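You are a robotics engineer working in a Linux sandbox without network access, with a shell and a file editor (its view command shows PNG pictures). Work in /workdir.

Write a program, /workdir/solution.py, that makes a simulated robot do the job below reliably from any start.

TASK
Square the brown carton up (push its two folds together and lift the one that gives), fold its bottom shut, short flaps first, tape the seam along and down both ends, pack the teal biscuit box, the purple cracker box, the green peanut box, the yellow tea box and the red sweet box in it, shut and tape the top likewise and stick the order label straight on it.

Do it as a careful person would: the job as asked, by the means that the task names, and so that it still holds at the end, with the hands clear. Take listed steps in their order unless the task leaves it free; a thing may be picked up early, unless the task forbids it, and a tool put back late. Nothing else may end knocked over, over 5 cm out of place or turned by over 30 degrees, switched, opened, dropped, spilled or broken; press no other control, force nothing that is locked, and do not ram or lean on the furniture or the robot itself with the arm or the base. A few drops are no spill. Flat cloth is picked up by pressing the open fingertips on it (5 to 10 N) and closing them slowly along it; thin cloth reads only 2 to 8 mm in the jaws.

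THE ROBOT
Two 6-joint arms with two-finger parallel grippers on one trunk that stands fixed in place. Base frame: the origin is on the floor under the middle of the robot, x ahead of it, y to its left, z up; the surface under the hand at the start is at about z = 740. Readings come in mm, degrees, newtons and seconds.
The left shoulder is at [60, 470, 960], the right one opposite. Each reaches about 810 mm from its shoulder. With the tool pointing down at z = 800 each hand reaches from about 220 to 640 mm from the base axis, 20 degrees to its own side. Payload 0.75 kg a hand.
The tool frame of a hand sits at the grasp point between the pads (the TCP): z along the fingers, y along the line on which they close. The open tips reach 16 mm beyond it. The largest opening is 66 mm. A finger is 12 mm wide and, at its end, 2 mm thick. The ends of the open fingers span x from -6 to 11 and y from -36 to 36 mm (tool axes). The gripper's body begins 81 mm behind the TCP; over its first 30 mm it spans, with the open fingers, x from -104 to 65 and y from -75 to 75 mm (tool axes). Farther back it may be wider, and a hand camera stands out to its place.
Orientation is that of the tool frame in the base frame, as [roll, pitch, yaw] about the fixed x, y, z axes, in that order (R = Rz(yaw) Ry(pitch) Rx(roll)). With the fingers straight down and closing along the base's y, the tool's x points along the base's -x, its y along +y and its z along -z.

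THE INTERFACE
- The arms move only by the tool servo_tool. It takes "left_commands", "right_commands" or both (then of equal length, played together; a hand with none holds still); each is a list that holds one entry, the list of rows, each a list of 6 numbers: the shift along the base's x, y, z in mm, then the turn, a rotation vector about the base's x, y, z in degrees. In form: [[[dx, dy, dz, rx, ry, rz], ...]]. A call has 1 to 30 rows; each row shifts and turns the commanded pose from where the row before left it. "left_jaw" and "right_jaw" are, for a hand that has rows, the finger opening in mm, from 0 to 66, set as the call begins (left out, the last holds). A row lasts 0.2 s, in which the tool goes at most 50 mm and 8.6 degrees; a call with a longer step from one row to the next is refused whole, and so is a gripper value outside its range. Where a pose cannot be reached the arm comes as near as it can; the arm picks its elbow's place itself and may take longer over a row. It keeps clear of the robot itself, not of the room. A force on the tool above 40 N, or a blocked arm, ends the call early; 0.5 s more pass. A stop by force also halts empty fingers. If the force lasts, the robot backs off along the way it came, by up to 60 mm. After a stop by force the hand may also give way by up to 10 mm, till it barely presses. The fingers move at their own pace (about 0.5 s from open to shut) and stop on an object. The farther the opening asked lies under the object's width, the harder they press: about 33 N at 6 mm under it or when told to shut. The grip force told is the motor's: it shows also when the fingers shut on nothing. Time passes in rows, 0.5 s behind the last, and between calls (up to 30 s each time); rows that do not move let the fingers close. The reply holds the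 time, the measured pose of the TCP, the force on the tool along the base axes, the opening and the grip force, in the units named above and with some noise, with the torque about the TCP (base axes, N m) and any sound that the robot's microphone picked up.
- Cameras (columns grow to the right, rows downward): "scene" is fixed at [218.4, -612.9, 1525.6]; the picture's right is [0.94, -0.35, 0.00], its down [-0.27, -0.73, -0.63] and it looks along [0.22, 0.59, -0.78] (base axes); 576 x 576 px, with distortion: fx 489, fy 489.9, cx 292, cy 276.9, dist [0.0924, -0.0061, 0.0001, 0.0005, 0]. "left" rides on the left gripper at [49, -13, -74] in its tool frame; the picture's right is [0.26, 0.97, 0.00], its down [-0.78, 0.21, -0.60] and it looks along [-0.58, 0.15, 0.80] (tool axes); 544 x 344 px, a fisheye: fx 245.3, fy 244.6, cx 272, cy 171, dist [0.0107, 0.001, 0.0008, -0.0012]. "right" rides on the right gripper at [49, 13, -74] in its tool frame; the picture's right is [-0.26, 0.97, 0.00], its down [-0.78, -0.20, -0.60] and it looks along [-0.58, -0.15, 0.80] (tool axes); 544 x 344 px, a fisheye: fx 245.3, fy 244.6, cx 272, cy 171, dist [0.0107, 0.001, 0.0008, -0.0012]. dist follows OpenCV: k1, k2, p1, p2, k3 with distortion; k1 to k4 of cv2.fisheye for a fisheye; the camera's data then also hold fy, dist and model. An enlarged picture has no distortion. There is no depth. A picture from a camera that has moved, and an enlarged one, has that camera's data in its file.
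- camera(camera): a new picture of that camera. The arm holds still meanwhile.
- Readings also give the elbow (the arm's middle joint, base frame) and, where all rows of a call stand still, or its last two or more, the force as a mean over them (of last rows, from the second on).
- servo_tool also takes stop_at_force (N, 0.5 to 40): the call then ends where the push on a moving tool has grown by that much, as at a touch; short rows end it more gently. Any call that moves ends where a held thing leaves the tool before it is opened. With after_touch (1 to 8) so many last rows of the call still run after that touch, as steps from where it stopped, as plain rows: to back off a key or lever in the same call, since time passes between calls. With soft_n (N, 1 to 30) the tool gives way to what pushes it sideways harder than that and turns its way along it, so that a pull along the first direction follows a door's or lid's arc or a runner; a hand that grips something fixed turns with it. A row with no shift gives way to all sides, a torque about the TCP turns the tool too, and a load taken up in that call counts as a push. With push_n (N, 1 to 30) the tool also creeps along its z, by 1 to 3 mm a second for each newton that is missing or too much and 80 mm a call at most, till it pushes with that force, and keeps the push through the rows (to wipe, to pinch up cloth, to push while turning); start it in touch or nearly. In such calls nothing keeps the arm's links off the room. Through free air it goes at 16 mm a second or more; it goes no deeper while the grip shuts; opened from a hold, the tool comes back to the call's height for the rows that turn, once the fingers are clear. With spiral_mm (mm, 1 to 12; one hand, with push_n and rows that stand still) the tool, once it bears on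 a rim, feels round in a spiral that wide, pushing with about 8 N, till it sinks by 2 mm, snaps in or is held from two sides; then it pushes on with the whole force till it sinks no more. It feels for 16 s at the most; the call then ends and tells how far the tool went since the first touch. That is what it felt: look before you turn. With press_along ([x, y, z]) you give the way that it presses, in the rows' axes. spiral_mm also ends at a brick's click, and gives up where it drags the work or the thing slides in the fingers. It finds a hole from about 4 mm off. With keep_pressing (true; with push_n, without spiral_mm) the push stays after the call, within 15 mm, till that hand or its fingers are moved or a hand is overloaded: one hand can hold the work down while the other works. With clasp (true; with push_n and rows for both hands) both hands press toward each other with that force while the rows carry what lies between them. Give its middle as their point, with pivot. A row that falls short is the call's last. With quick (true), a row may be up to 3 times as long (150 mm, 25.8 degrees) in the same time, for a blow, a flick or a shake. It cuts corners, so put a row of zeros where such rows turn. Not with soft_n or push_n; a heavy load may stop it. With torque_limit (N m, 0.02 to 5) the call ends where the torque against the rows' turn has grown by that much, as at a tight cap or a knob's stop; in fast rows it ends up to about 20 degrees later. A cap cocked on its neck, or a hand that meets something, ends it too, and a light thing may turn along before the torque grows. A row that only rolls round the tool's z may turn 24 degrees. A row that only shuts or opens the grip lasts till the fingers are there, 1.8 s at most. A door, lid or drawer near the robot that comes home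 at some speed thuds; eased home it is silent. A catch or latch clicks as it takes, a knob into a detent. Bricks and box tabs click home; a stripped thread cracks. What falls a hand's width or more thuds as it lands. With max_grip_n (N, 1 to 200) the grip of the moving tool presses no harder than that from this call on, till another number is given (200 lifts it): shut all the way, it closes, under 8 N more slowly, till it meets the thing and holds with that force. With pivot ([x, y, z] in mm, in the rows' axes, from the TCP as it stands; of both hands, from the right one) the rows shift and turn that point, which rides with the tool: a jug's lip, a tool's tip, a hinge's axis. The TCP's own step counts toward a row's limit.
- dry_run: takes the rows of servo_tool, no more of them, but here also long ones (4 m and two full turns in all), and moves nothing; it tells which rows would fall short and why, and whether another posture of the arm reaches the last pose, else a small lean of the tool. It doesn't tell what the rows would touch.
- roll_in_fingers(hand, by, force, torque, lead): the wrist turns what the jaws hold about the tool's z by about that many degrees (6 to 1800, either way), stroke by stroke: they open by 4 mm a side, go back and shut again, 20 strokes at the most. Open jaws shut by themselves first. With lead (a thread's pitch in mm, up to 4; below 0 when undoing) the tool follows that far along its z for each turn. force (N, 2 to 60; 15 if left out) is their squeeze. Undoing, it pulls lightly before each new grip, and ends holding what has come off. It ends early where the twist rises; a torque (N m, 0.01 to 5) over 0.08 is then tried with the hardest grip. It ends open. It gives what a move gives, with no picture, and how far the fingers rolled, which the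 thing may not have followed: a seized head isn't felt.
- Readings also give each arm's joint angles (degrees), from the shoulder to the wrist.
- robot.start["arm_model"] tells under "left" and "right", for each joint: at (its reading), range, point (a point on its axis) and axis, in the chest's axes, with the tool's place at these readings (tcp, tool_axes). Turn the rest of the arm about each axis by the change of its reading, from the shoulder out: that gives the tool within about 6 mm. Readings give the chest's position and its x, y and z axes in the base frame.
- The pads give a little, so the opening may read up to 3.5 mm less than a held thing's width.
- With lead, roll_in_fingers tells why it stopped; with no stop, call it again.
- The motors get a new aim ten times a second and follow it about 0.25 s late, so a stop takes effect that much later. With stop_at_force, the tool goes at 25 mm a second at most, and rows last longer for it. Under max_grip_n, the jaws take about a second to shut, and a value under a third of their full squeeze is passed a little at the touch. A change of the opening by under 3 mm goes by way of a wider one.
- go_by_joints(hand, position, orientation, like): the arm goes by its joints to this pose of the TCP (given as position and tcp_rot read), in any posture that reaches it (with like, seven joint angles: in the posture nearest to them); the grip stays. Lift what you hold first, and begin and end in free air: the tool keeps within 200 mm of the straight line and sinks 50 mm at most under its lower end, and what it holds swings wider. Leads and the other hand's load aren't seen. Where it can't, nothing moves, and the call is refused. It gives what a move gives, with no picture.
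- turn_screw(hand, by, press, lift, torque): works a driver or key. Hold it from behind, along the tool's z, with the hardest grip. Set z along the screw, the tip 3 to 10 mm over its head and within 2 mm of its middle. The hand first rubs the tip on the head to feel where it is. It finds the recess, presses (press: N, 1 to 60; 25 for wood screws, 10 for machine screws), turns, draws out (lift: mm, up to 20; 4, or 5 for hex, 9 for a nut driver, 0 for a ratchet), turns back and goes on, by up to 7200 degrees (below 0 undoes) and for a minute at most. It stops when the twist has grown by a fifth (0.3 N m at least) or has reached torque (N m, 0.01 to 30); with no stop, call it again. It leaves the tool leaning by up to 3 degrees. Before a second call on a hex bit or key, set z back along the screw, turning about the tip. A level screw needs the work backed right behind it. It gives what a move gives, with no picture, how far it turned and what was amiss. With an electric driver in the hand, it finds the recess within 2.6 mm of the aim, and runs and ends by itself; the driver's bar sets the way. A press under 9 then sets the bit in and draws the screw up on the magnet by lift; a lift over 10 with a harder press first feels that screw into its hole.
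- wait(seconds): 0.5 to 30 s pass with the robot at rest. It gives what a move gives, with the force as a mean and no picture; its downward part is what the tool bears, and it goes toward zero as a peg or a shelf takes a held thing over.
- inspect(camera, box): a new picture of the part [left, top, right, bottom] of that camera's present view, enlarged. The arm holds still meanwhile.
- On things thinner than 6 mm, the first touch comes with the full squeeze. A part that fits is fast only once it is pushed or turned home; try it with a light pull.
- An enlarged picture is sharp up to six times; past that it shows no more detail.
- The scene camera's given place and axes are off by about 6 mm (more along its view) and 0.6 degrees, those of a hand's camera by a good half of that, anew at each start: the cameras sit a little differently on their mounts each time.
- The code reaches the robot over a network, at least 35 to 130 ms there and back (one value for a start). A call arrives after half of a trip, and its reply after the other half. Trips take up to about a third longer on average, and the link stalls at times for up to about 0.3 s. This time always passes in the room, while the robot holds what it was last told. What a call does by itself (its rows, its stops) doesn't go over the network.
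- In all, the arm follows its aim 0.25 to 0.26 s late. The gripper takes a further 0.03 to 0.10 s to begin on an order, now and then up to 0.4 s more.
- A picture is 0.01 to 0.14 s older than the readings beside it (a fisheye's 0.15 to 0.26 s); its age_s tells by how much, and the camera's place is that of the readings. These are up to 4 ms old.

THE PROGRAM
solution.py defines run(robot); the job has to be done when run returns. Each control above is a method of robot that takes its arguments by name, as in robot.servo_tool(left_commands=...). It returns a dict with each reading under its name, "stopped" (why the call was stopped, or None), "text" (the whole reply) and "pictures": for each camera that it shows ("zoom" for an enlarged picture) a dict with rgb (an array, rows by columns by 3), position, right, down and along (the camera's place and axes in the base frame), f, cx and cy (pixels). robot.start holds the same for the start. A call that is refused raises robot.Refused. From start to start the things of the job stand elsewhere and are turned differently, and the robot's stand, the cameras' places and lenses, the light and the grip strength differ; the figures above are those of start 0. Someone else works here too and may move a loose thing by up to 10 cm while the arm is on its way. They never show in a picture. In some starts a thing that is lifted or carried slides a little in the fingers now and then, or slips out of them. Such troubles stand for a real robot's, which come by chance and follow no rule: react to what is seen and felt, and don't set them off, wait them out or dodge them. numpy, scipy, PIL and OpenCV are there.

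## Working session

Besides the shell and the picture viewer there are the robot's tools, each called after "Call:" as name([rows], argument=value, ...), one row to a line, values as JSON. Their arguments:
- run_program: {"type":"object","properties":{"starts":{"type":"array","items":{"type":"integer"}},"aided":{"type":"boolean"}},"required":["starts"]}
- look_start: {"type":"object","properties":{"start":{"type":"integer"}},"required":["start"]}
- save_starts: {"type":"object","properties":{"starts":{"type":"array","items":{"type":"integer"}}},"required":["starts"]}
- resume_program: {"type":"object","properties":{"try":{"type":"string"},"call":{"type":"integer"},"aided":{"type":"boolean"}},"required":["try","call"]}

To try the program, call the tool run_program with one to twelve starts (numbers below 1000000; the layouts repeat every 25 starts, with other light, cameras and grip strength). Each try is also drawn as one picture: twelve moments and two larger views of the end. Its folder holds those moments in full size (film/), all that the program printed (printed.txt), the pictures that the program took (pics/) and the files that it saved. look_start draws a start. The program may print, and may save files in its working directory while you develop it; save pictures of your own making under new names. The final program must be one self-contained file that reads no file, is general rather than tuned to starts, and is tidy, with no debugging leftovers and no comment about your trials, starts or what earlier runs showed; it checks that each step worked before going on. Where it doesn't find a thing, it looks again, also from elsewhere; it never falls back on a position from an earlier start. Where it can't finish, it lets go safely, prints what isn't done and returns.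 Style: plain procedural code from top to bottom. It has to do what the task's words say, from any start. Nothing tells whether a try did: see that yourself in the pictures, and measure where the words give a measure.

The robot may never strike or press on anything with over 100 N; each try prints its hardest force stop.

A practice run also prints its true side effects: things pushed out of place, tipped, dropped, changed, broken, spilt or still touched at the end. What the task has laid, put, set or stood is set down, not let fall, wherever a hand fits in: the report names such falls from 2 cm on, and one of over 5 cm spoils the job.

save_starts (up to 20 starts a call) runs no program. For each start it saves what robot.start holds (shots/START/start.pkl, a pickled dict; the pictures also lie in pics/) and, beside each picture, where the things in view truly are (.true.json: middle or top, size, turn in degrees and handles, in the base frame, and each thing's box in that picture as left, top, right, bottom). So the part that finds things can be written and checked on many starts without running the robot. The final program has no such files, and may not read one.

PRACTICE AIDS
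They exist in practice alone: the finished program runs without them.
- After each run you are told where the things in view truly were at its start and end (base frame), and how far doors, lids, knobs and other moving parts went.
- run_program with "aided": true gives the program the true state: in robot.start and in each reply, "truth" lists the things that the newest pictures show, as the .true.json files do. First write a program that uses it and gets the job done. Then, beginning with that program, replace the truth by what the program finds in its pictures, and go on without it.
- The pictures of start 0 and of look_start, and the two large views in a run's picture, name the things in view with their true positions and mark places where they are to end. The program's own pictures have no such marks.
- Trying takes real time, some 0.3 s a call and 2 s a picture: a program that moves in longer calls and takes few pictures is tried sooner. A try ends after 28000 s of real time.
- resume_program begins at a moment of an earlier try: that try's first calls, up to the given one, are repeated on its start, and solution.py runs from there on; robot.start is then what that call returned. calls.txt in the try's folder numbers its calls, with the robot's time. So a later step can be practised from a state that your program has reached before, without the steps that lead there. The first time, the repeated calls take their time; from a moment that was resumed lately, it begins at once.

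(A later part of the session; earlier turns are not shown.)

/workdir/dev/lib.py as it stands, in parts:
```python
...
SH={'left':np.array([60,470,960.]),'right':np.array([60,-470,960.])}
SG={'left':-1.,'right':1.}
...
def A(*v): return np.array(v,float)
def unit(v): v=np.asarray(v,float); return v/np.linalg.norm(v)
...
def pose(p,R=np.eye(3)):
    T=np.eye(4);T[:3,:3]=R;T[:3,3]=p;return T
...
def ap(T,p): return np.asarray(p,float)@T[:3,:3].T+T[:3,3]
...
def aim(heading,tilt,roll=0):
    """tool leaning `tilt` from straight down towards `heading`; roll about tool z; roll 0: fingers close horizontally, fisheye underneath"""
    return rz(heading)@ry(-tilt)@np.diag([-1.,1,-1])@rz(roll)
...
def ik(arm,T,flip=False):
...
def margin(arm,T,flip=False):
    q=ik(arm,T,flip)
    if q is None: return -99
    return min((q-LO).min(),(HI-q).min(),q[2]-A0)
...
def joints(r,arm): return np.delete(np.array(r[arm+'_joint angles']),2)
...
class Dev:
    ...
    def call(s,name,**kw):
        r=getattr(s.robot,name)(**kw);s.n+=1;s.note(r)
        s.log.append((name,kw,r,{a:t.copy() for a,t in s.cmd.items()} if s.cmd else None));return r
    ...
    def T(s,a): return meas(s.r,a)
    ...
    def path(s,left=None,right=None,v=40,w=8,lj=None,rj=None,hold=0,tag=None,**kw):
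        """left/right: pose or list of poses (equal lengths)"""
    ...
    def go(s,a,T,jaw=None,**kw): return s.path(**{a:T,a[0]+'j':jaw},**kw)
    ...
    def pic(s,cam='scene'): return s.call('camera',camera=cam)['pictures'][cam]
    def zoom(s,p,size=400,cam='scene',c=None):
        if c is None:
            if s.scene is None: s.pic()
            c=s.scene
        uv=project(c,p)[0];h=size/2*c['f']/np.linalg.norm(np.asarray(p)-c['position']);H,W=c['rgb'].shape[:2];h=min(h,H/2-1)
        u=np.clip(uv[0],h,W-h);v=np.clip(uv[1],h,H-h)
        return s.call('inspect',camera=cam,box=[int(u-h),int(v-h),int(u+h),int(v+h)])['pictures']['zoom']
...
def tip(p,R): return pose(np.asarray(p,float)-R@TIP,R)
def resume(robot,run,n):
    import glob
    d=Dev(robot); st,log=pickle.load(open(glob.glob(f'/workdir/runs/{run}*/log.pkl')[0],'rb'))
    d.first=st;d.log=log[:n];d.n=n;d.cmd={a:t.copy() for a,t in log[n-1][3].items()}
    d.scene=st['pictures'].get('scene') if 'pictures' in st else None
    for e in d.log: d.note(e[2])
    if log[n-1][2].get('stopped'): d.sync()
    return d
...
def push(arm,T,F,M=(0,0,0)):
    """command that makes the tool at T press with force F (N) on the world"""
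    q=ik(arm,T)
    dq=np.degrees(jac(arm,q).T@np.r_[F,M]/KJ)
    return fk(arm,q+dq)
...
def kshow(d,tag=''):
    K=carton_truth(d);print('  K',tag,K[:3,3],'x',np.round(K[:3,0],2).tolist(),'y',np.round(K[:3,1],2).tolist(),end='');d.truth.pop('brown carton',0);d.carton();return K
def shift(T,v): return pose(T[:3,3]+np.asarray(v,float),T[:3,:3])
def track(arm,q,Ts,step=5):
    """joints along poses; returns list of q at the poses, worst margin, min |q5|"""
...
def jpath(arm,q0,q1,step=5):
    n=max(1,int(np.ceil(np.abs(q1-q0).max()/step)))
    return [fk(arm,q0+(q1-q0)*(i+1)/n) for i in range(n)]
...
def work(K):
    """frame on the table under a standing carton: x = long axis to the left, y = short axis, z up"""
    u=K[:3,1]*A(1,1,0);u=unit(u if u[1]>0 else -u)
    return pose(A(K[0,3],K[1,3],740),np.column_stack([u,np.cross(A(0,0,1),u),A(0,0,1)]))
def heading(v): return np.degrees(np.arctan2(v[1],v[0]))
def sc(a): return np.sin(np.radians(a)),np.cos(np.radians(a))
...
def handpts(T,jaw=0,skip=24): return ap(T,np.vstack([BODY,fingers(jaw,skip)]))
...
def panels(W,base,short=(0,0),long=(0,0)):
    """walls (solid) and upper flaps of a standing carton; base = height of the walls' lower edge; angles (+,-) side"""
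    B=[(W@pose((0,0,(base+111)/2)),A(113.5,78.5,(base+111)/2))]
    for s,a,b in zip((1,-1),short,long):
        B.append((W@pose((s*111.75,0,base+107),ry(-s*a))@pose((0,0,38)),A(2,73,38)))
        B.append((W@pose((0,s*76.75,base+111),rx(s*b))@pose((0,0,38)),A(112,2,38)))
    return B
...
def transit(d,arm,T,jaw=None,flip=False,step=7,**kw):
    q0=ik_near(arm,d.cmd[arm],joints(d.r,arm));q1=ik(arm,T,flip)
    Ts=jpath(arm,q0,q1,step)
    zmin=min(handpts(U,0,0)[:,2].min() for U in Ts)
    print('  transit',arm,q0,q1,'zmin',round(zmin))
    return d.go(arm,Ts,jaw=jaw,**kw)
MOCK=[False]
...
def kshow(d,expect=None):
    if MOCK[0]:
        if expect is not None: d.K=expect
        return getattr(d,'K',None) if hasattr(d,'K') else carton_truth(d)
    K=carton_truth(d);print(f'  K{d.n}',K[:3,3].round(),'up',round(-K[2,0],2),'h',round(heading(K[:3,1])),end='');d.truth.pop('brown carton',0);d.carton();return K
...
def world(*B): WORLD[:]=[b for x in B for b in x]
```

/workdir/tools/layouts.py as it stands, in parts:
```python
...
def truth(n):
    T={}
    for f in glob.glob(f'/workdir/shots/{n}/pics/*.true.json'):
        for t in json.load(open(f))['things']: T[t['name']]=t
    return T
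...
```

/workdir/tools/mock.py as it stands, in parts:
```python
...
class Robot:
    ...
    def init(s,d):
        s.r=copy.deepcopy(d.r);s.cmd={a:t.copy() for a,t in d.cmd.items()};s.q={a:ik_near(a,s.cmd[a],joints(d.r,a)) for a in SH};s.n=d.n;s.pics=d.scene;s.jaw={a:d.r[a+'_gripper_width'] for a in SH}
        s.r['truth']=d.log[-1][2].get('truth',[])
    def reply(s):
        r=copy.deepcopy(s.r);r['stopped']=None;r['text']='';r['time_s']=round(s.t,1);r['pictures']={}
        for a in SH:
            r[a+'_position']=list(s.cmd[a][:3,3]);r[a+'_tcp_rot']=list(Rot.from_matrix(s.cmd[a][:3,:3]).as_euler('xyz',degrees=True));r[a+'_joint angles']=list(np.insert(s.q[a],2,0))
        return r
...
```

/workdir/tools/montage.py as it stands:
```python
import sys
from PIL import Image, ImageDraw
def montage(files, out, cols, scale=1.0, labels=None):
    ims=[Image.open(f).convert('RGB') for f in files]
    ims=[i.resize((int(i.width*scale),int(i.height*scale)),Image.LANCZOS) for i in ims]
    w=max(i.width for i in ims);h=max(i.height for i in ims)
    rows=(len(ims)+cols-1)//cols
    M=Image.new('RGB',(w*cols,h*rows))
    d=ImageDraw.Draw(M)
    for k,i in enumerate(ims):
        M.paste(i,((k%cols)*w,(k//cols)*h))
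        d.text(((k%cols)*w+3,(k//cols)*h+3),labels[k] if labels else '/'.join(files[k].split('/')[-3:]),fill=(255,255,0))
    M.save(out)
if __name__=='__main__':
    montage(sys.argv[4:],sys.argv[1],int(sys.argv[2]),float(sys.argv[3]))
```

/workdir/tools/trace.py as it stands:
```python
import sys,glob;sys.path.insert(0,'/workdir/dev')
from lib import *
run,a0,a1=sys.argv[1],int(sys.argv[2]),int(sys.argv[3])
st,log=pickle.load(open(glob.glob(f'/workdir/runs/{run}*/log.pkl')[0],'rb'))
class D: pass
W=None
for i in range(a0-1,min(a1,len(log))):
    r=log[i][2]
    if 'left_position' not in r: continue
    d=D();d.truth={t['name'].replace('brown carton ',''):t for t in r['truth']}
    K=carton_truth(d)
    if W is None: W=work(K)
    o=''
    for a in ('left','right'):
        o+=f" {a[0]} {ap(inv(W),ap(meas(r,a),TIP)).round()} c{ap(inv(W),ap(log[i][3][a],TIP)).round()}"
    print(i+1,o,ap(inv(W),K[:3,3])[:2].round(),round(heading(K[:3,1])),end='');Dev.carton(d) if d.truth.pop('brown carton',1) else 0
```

```bash
cd /workdir
cat > solution.py <<'EOF'
import sys;sys.path.insert(0,'/workdir/dev')
from lib import *
def run(robot):
    d=resume(robot,'040',85)
    K=kshow(d)
    W=work(K);h=heading(W[:3,0])
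    def P(*p): return ap(W,p)
    RL=aim(h+155,45,90)
    if (W[:3,:3].T@RL[:,0])[1]<0: RL=aim(h+155,45,-90)
    Rs={'left':RL,'right':aim(h-90,35,0)}
    def at(arm,ph,s=56,off=0,F=0):
        a,b=sc(ph);g=SG[arm];v=76.75-s*a+(4+off)*b;z=187+s*b+(3+off)*a
        return push(arm,tip(P(88 if arm=='left' else 10,g*v,z),Rs[arm]),W[:3,:3]@A(0,-g*b,-a)*F)
    def bad(r,name=None,ph=0):
        K=kshow(d)
        return not MOCK[0] and (K[2,0]>-.97 or r['stopped'] or name and d.truth[name+' bottom flap']['now']<ph-25)
    world(panels(W,76,(90,90),(0,0)))
    d.path(right=[tip(P(60,0,300),aim(h-90,25)),at('right',0,110,30),at('right',0,56,25)],rj=60)
    transit(d,'left',shift(at('left',0,40,40),W[:3,0]*60),0)
    d.path(left=[at('left',0,-15,25),at('left',0,-15,1)],right=at('right',0,56,2),v=20,tag='backstop')
    world(panels(W,76,(90,90),(90,0)))
    for phs in ((15,30),(45,60),(75,94)):
        r=d.path(right=[at('right',ph,F=7 if ph<90 else 18) for ph in phs],left=[at('left',0,-15,F=6*max(0,sc(ph+10)[1])) for ph in phs],v=10,tag=94 if 94 in phs else None)
        if bad(r,'front',phs[-1]): return
    W=work(kshow(d))
    d.path(left=[at('left',0,-15,20),at('left',0,56,15)],v=20)
    world(panels(W,76,(90,90),(90,90)))
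    for phs in ((0,15,30),(45,60),(75,94)):
        r=d.path(left=[at('left',ph,F=7 if ph<90 else 12) for ph in phs],v=10,tag=94 if 94 in phs else None)
        if bad(r,'back',phs[-1]): return
    d.zoom(P(0,0,180),400);d.call('wait',seconds=3)
    W=work(kshow(d));RL=aim(h+180,38,0)
    d.path(left=[at('left',60,56,10),tip(P(130,-30,270),Rs['left'])],v=15);kshow(d)
    d.path(left=[tip(P(130,-8,265),RL),tip(P(88,-8,250),RL)],lj=64);kshow(d)
    d.path(left=push('left',tip(P(88,-8,188),RL),(0,0,-20)),v=10,tag='both held');kshow(d)
    d.path(right=[tip(P(10,30,250),Rs['right']),tip(P(-100,150,270),Rs['right'])]);kshow(d)
    d.zoom(P(0,0,180),400)
EOF
python3 tools/mock.py
```

```text
  transit left [ 68.1  -7.6 113.3 -15.1  30.7  20.8] [36.3 16.  95.9 46.9 43.4 16.7] zmin 966
   call 88 left clearance 1 at row 7/7
   call 89 left clearance -2 at row 2/6
   call 90 left clearance -2 at row 4/4
   call 91 left clearance -0 at row 1/6
   call 91 right clearance -12 at row 6/6
   call 92 left clearance 3 at row 1/6
   call 92 right clearance -12 at row 1/1
   call 93 right clearance -12 at row 1/1
   call 94 right clearance -12 at row 1/1
   call 95 left clearance -4 at row 6/6
   call 95 right clearance -12 at row 1/1
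   call 98 left clearance 4 at row 1/10
   call 98 right clearance -12 at row 1/1
   call 99 right clearance -12 at row 1/1
   call 100 left clearance -6 at row 12/12
   call 100 right clearance -12 at row 1/1
   call 101 left clearance -6 at row 1/1
   call 101 hands gap 25
mock ok, time 35
```

Call:
resume_program(try="040_start2", call=85, aided=true)

```text
start 2: the program ran to its end; ended at 169 s after 9 calls; force stops 0; side effects: order box front bottom is still touched; picture: runs/042_start2/film.png
truly, at the start (base frame, mm): brown carton middle [434.0, 50.0, 742.0], turned -90.0 degrees; teal biscuit box middle [359.0, 225.0, 758.0], turned 2.0 degrees; brown carton inside top [384.0, 50.0, 818.0], turned -90.0 degrees; purple cracker box middle [319.0, 326.0, 760.0], turned 175.0 degrees; green peanut box middle [509.0, 253.0, 757.0], turned -135.0 degrees; yellow tea box middle [667.0, 123.0, 761.0], turned 96.0 degrees; red sweet box middle [606.0, 313.0, 753.0], turned -93.0 degrees; order label middle [649.0, -145.0, 815.0], turned -90.0 degrees; brown carton back bottom flap middle [340.0, -100.0, 751.0], turned to 0.0 degrees (shut 90.0, open 0.0); brown carton front bottom flap middle [340.0, 50.0, 742.0], turned to 0.0 degrees (shut 90.0, open 0.0); brown carton back wall middle [434.0, -100.0, 751.0], turned to 178.0 degrees (shut 90.0, open 0.0); brown carton left bottom flap middle [344.0, 85.0, 748.0], turned to 0.0 degrees (shut 90.0, open 0.0); brown carton left wall middle [434.0, 85.0, 748.0], turned to 2.0 degrees (shut 90.0, open 0.0); brown carton back top flap middle [528.0, -100.0, 751.0], turned to 0.0 degrees (shut 90.0, open 0.0); brown carton front top flap middle [528.0, 50.0, 742.0], turned to 0.0 degrees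 (shut 90.0, open 0.0); brown carton left top flap middle [524.0, 85.0, 748.0], turned to 0.0 degrees (shut 90.0, open 0.0)
truly, at the end (base frame, mm): brown carton middle [373.0, -178.0, 871.0], turned -44.0 degrees; teal biscuit box middle [356.0, 227.0, 758.0], turned 3.0 degrees; brown carton inside top [426.0, -122.0, 921.0], turned -44.0 degrees; purple cracker box middle [319.0, 326.0, 760.0], turned 175.0 degrees; green peanut box middle [509.0, 253.0, 757.0], turned -135.0 degrees; yellow tea box middle [667.0, 123.0, 761.0], turned 96.0 degrees; red sweet box middle [606.0, 313.0, 753.0], turned -93.0 degrees; order label middle [649.0, -145.0, 815.0], turned -90.0 degrees; brown carton front bottom flap middle [399.0, -150.0, 927.0], turned to 90.5 degrees (shut 90.0, open 0.0); brown carton left bottom flap middle [372.0, -69.0, 922.0], turned to 92.1 degrees (shut 90.0, open 0.0); brown carton back bottom flap middle [473.0, -67.0, 965.0], turned to 6.1 degrees (shut 90.0, open 0.0); brown carton left wall middle [344.0, -43.0, 871.0], turned to 91.8 degrees (shut 90.0, open 0.0); brown carton right bottom flap middle [477.0, -173.0, 919.0], turned to 96.1 degrees (shut 90.0, open 0.0); brown carton back wall middle [476.0, -64.0, 871.0], turned to 88.2 degrees (shut 90.0, open 0.0); brown carton right wall middle [505.0, -198.0, 871.0], turned to 91.8 degrees (shut 90.0, open 0.0); brown carton front top flap middle [373.0, -177.0, 778.0], turned to 1.3 degrees (shut 90.0, open 0.0)
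truly, parts that move: brown carton back bottom flap turns from 90 (shut) to 0 (open) degrees: 0 at the start, 0 to 6.1 on the way, 6.1 at the end; brown carton front bottom flap turns from 90 (shut) to 0 (open) degrees: 0 at the start, 0 to 90.5 on the way, 90.5 at the end; brown carton back wall turns from 90 (shut) to 0 (open) degrees: 178 at the start, 88.1 to 178 on the way, 88.2 at the end; brown carton left bottom flap turns from 90 (shut) to 0 (open) degrees: 0 at the start, 0 to 92.1 on the way, 92.1 at the end; brown carton left wall turns from 90 (shut) to 0 (open) degrees: 2 at the start, 2 to 91.9 on the way, 91.8 at the end; brown carton back top flap turns from 90 (shut) to 0 (open) degrees: 0 at the start, 0 to 0.9 on the way, 0.9 at the end; brown carton front top flap turns from 90 (shut) to 0 (open) degrees: 0 at the start, 0 to 1.5 on the way, 1.3 at the end; brown carton left top flap turns from 90 (shut) to 0 (open) degrees: 0 at the start, 0 to 0 on the way, -0 at the end
  K85 [ 399. -119.  871.] up 1.0 h 124  leB=80 riB=96 bw=91
  transit left [ 68.1  -7.6 113.3 -15.1  30.7  20.8] [36.3 16.  95.9 46.9 43.4 16.7] zmin 966
[88] backstop t=158.6 |L p[421.9   8.4 934.9] e[ 2.8 -2.6 11.6] er[ 1.5 -1.1  0.5] F[ 3.8 -3.3  0.9] w0.0 |R p[ 319.3 -163.6  998.9] e[ 1.  -3.3  1.4] er[-0.4 -0.1 -0.2] F[-4.8 -6.2 -1.6] w60.0
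  K89 [ 426. -119.  871.] up 1.0 h 137  frB=23 leB=82 riB=96 bw=89
  K90 [ 425. -119.  871.] up 1.0 h 137  frB=52 leB=86 riB=96 bw=88
[91] 94 t=163.5 |L p[419.7   6.8 933.5] e[ 1.4 -3.7 10.2] er[ 1.5 -1.1  0.7] F[ 0.5 -0.3  0.3] w0.0 |R p[ 370.9 -129.6  945.7] e[10.2  7.3 35. ] er[ 4.6 -2.9 -1.6] F[-1.9 -1.1 26.6] w59.8
  K91 [ 425. -121.  871.] up 1.0 h 137  frB=90 leB=92 riB=96 bw=88
  K91 [ 425. -121.  871.] up 1.0 h 137  frB=90 leB=92 riB=96 bw=88
  K93 [ 425. -121.  871.] up 1.0 h 137  baB=6 frB=90 leB=92 riB=96 bw=88
  K94 [ 425. -121.  871.] up 1.0 h 137  baB=6 frB=90 leB=92 riB=96 bw=88
```

```bash
cd /workdir; python3 tools/trace.py 042 88 91;python3 tools/trace.py 042 91 95; python3 tools/montage.py view/m.png 4 0.6 runs/042_start2/film/0[468]*.png runs/042_start2/film/11*.png
```

```text
88  l [ 84. -82. 183.] c[ 88. -81. 172.] r [  6.  85. 244.] c[ 10.  84. 243.] [0. 0.] 123  leB=80 riB=96 bw=91
89  l [ 85. -77. 182.] c[ 88. -53. 172.] r [  2.  51. 239.] c[  5.  51. 235.] [-15. -22.] 137  frB=23 leB=82 riB=96 bw=89
90  l [ 85. -78. 181.] c[ 88. -68. 172.] r [  5.  31. 220.] c[  6.  32. 209.] [-15. -21.] 137  frB=52 leB=86 riB=96 bw=88
91  l [ 84. -79. 182.] c[ 88. -80. 172.] r [  6.  23. 191.] c[  6.  37. 156.] [-16. -20.] 137  frB=90 leB=92 riB=96 bw=88
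91  l [ 84. -81. 182.] c[ 88. -82. 172.] r [ 32.  36. 191.] c[ 34.  50. 156.] [0. 0.] 137  frB=90 leB=92 riB=96 bw=88
92  l [  84. -100.  240.] c[ 88. -96. 243.] r [ 32.  36. 191.] c[ 34.  50. 156.] [0. 0.] 137  frB=90 leB=92 riB=96 bw=88
93  l [ 93. -22. 245.] c[ 99. -19. 229.] r [ 32.  36. 191.] c[ 34.  50. 156.] [ 0. -0.] 137  baB=6 frB=90 leB=92 riB=96 bw=88
94  l [ 93. -14. 220.] c[ 97. -11. 203.] r [ 32.  36. 191.] c[ 34.  50. 156.] [ 0. -0.] 137  baB=6 frB=90 leB=92 riB=96 bw=88
```

View /workdir/view/m.png

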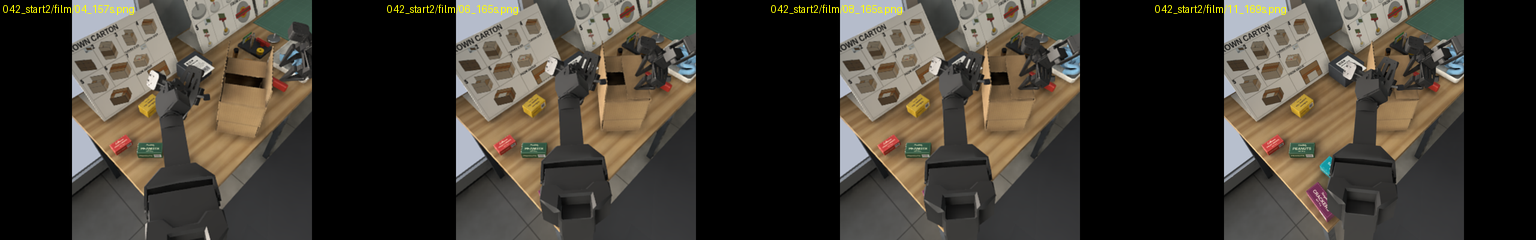

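```bash
cd /workdir
python3 -c "
import cv2;print(cv2.__version__,hasattr(cv2,'SIFT_create'))"
cat > solution.py <<'EOF'
import sys;sys.path.insert(0,'/workdir/dev')
from lib import *
def run(robot):
    d=Dev(robot)
    if MOCK[0]: robot.init0(d)
    rng=np.random.default_rng(1)
    park={a:tip(A(250,-SG[a]*430,1000),aim(SG[a]*10,20)) for a in SH}
    for a in SH: d.go(a,jpath(a,joints(d.r,a),ik(a,park[a]),8))
    d.pic('scene')
    for a in SH:
        q=ik(a,park[a]);n=0
        while n<22:
            p=A(rng.uniform(300,600),rng.uniform(-150,300) if a=='left' else rng.uniform(-350,100),rng.uniform(880,1020))
            T=tip(p,aim(heading(p-SH[a])+rng.uniform(-80,80),rng.uniform(0,75),rng.choice([0,0,0,90,-90,130,-130])+rng.uniform(-30,30)))
            if margin(a,T)<12: continue
            q1=ik(a,T)
            if abs(q1[3])>100 or q1[4]<15 or np.abs(q1-q).max()>130: continue
            C=T@pose((49,0,-74));ax=T[:3,:3]@A(-.58,.15*-SG[a],.8)
            if ax@unit(A(560,150,750)-C[:3,3])<np.cos(np.radians(32)): continue
            Ts=jpath(a,q,q1,8);Ps=np.vstack([handpts(U,66,0)[::5] for U in Ts])
            if Ps[:,2].min()<850 or Ps[:,0].min()<215 or Ps[:,0].max()>700 or (SG[a]*Ps[:,1]).max()>230 and a=='right' or a=='left' and Ps[:,1].min()<-260: continue
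            if track(a,q,Ts)[2]<10: continue
            r=d.go(a,Ts,hold=1)
            if r['stopped']: return
            d.pic(a);q=q1;n+=1
        d.go(a,jpath(a,q,ik(a,park[a]),8))
EOF
python3 - <<'EOF'
s=open('/workdir/tools/mock.py').read()
s=s.replace("    def reply(s):","    def init0(s,d):\n        d.log.append((0,0,{'truth':[]},0));s.init(d);d.log.pop()\n    def reply(s):")
open('/workdir/tools/mock.py','w').write(s)
EOF
time python3 tools/mock.py
```

```text
4.12.0 True
Still running in the background as job /tmp/bash_jobs.1000/d5ec8ad25ecc (pid 4038).
```

```bash
kill -- -$(cat /tmp/bash_jobs.1000/d5ec8ad25ecc/pid) 2>/dev/null; cd /workdir; ls; ps aux | grep python | head
```

```text
dev
pics
runs
shots
solution.py
start0
tools
view
agent     4045 99.8  0.0      0     0 ?        Z    18:54  10:52 [python3.13] <defunct>
agent     4072  0.0  0.0   4320  2632 ?        S    19:05   0:00 grep python
```

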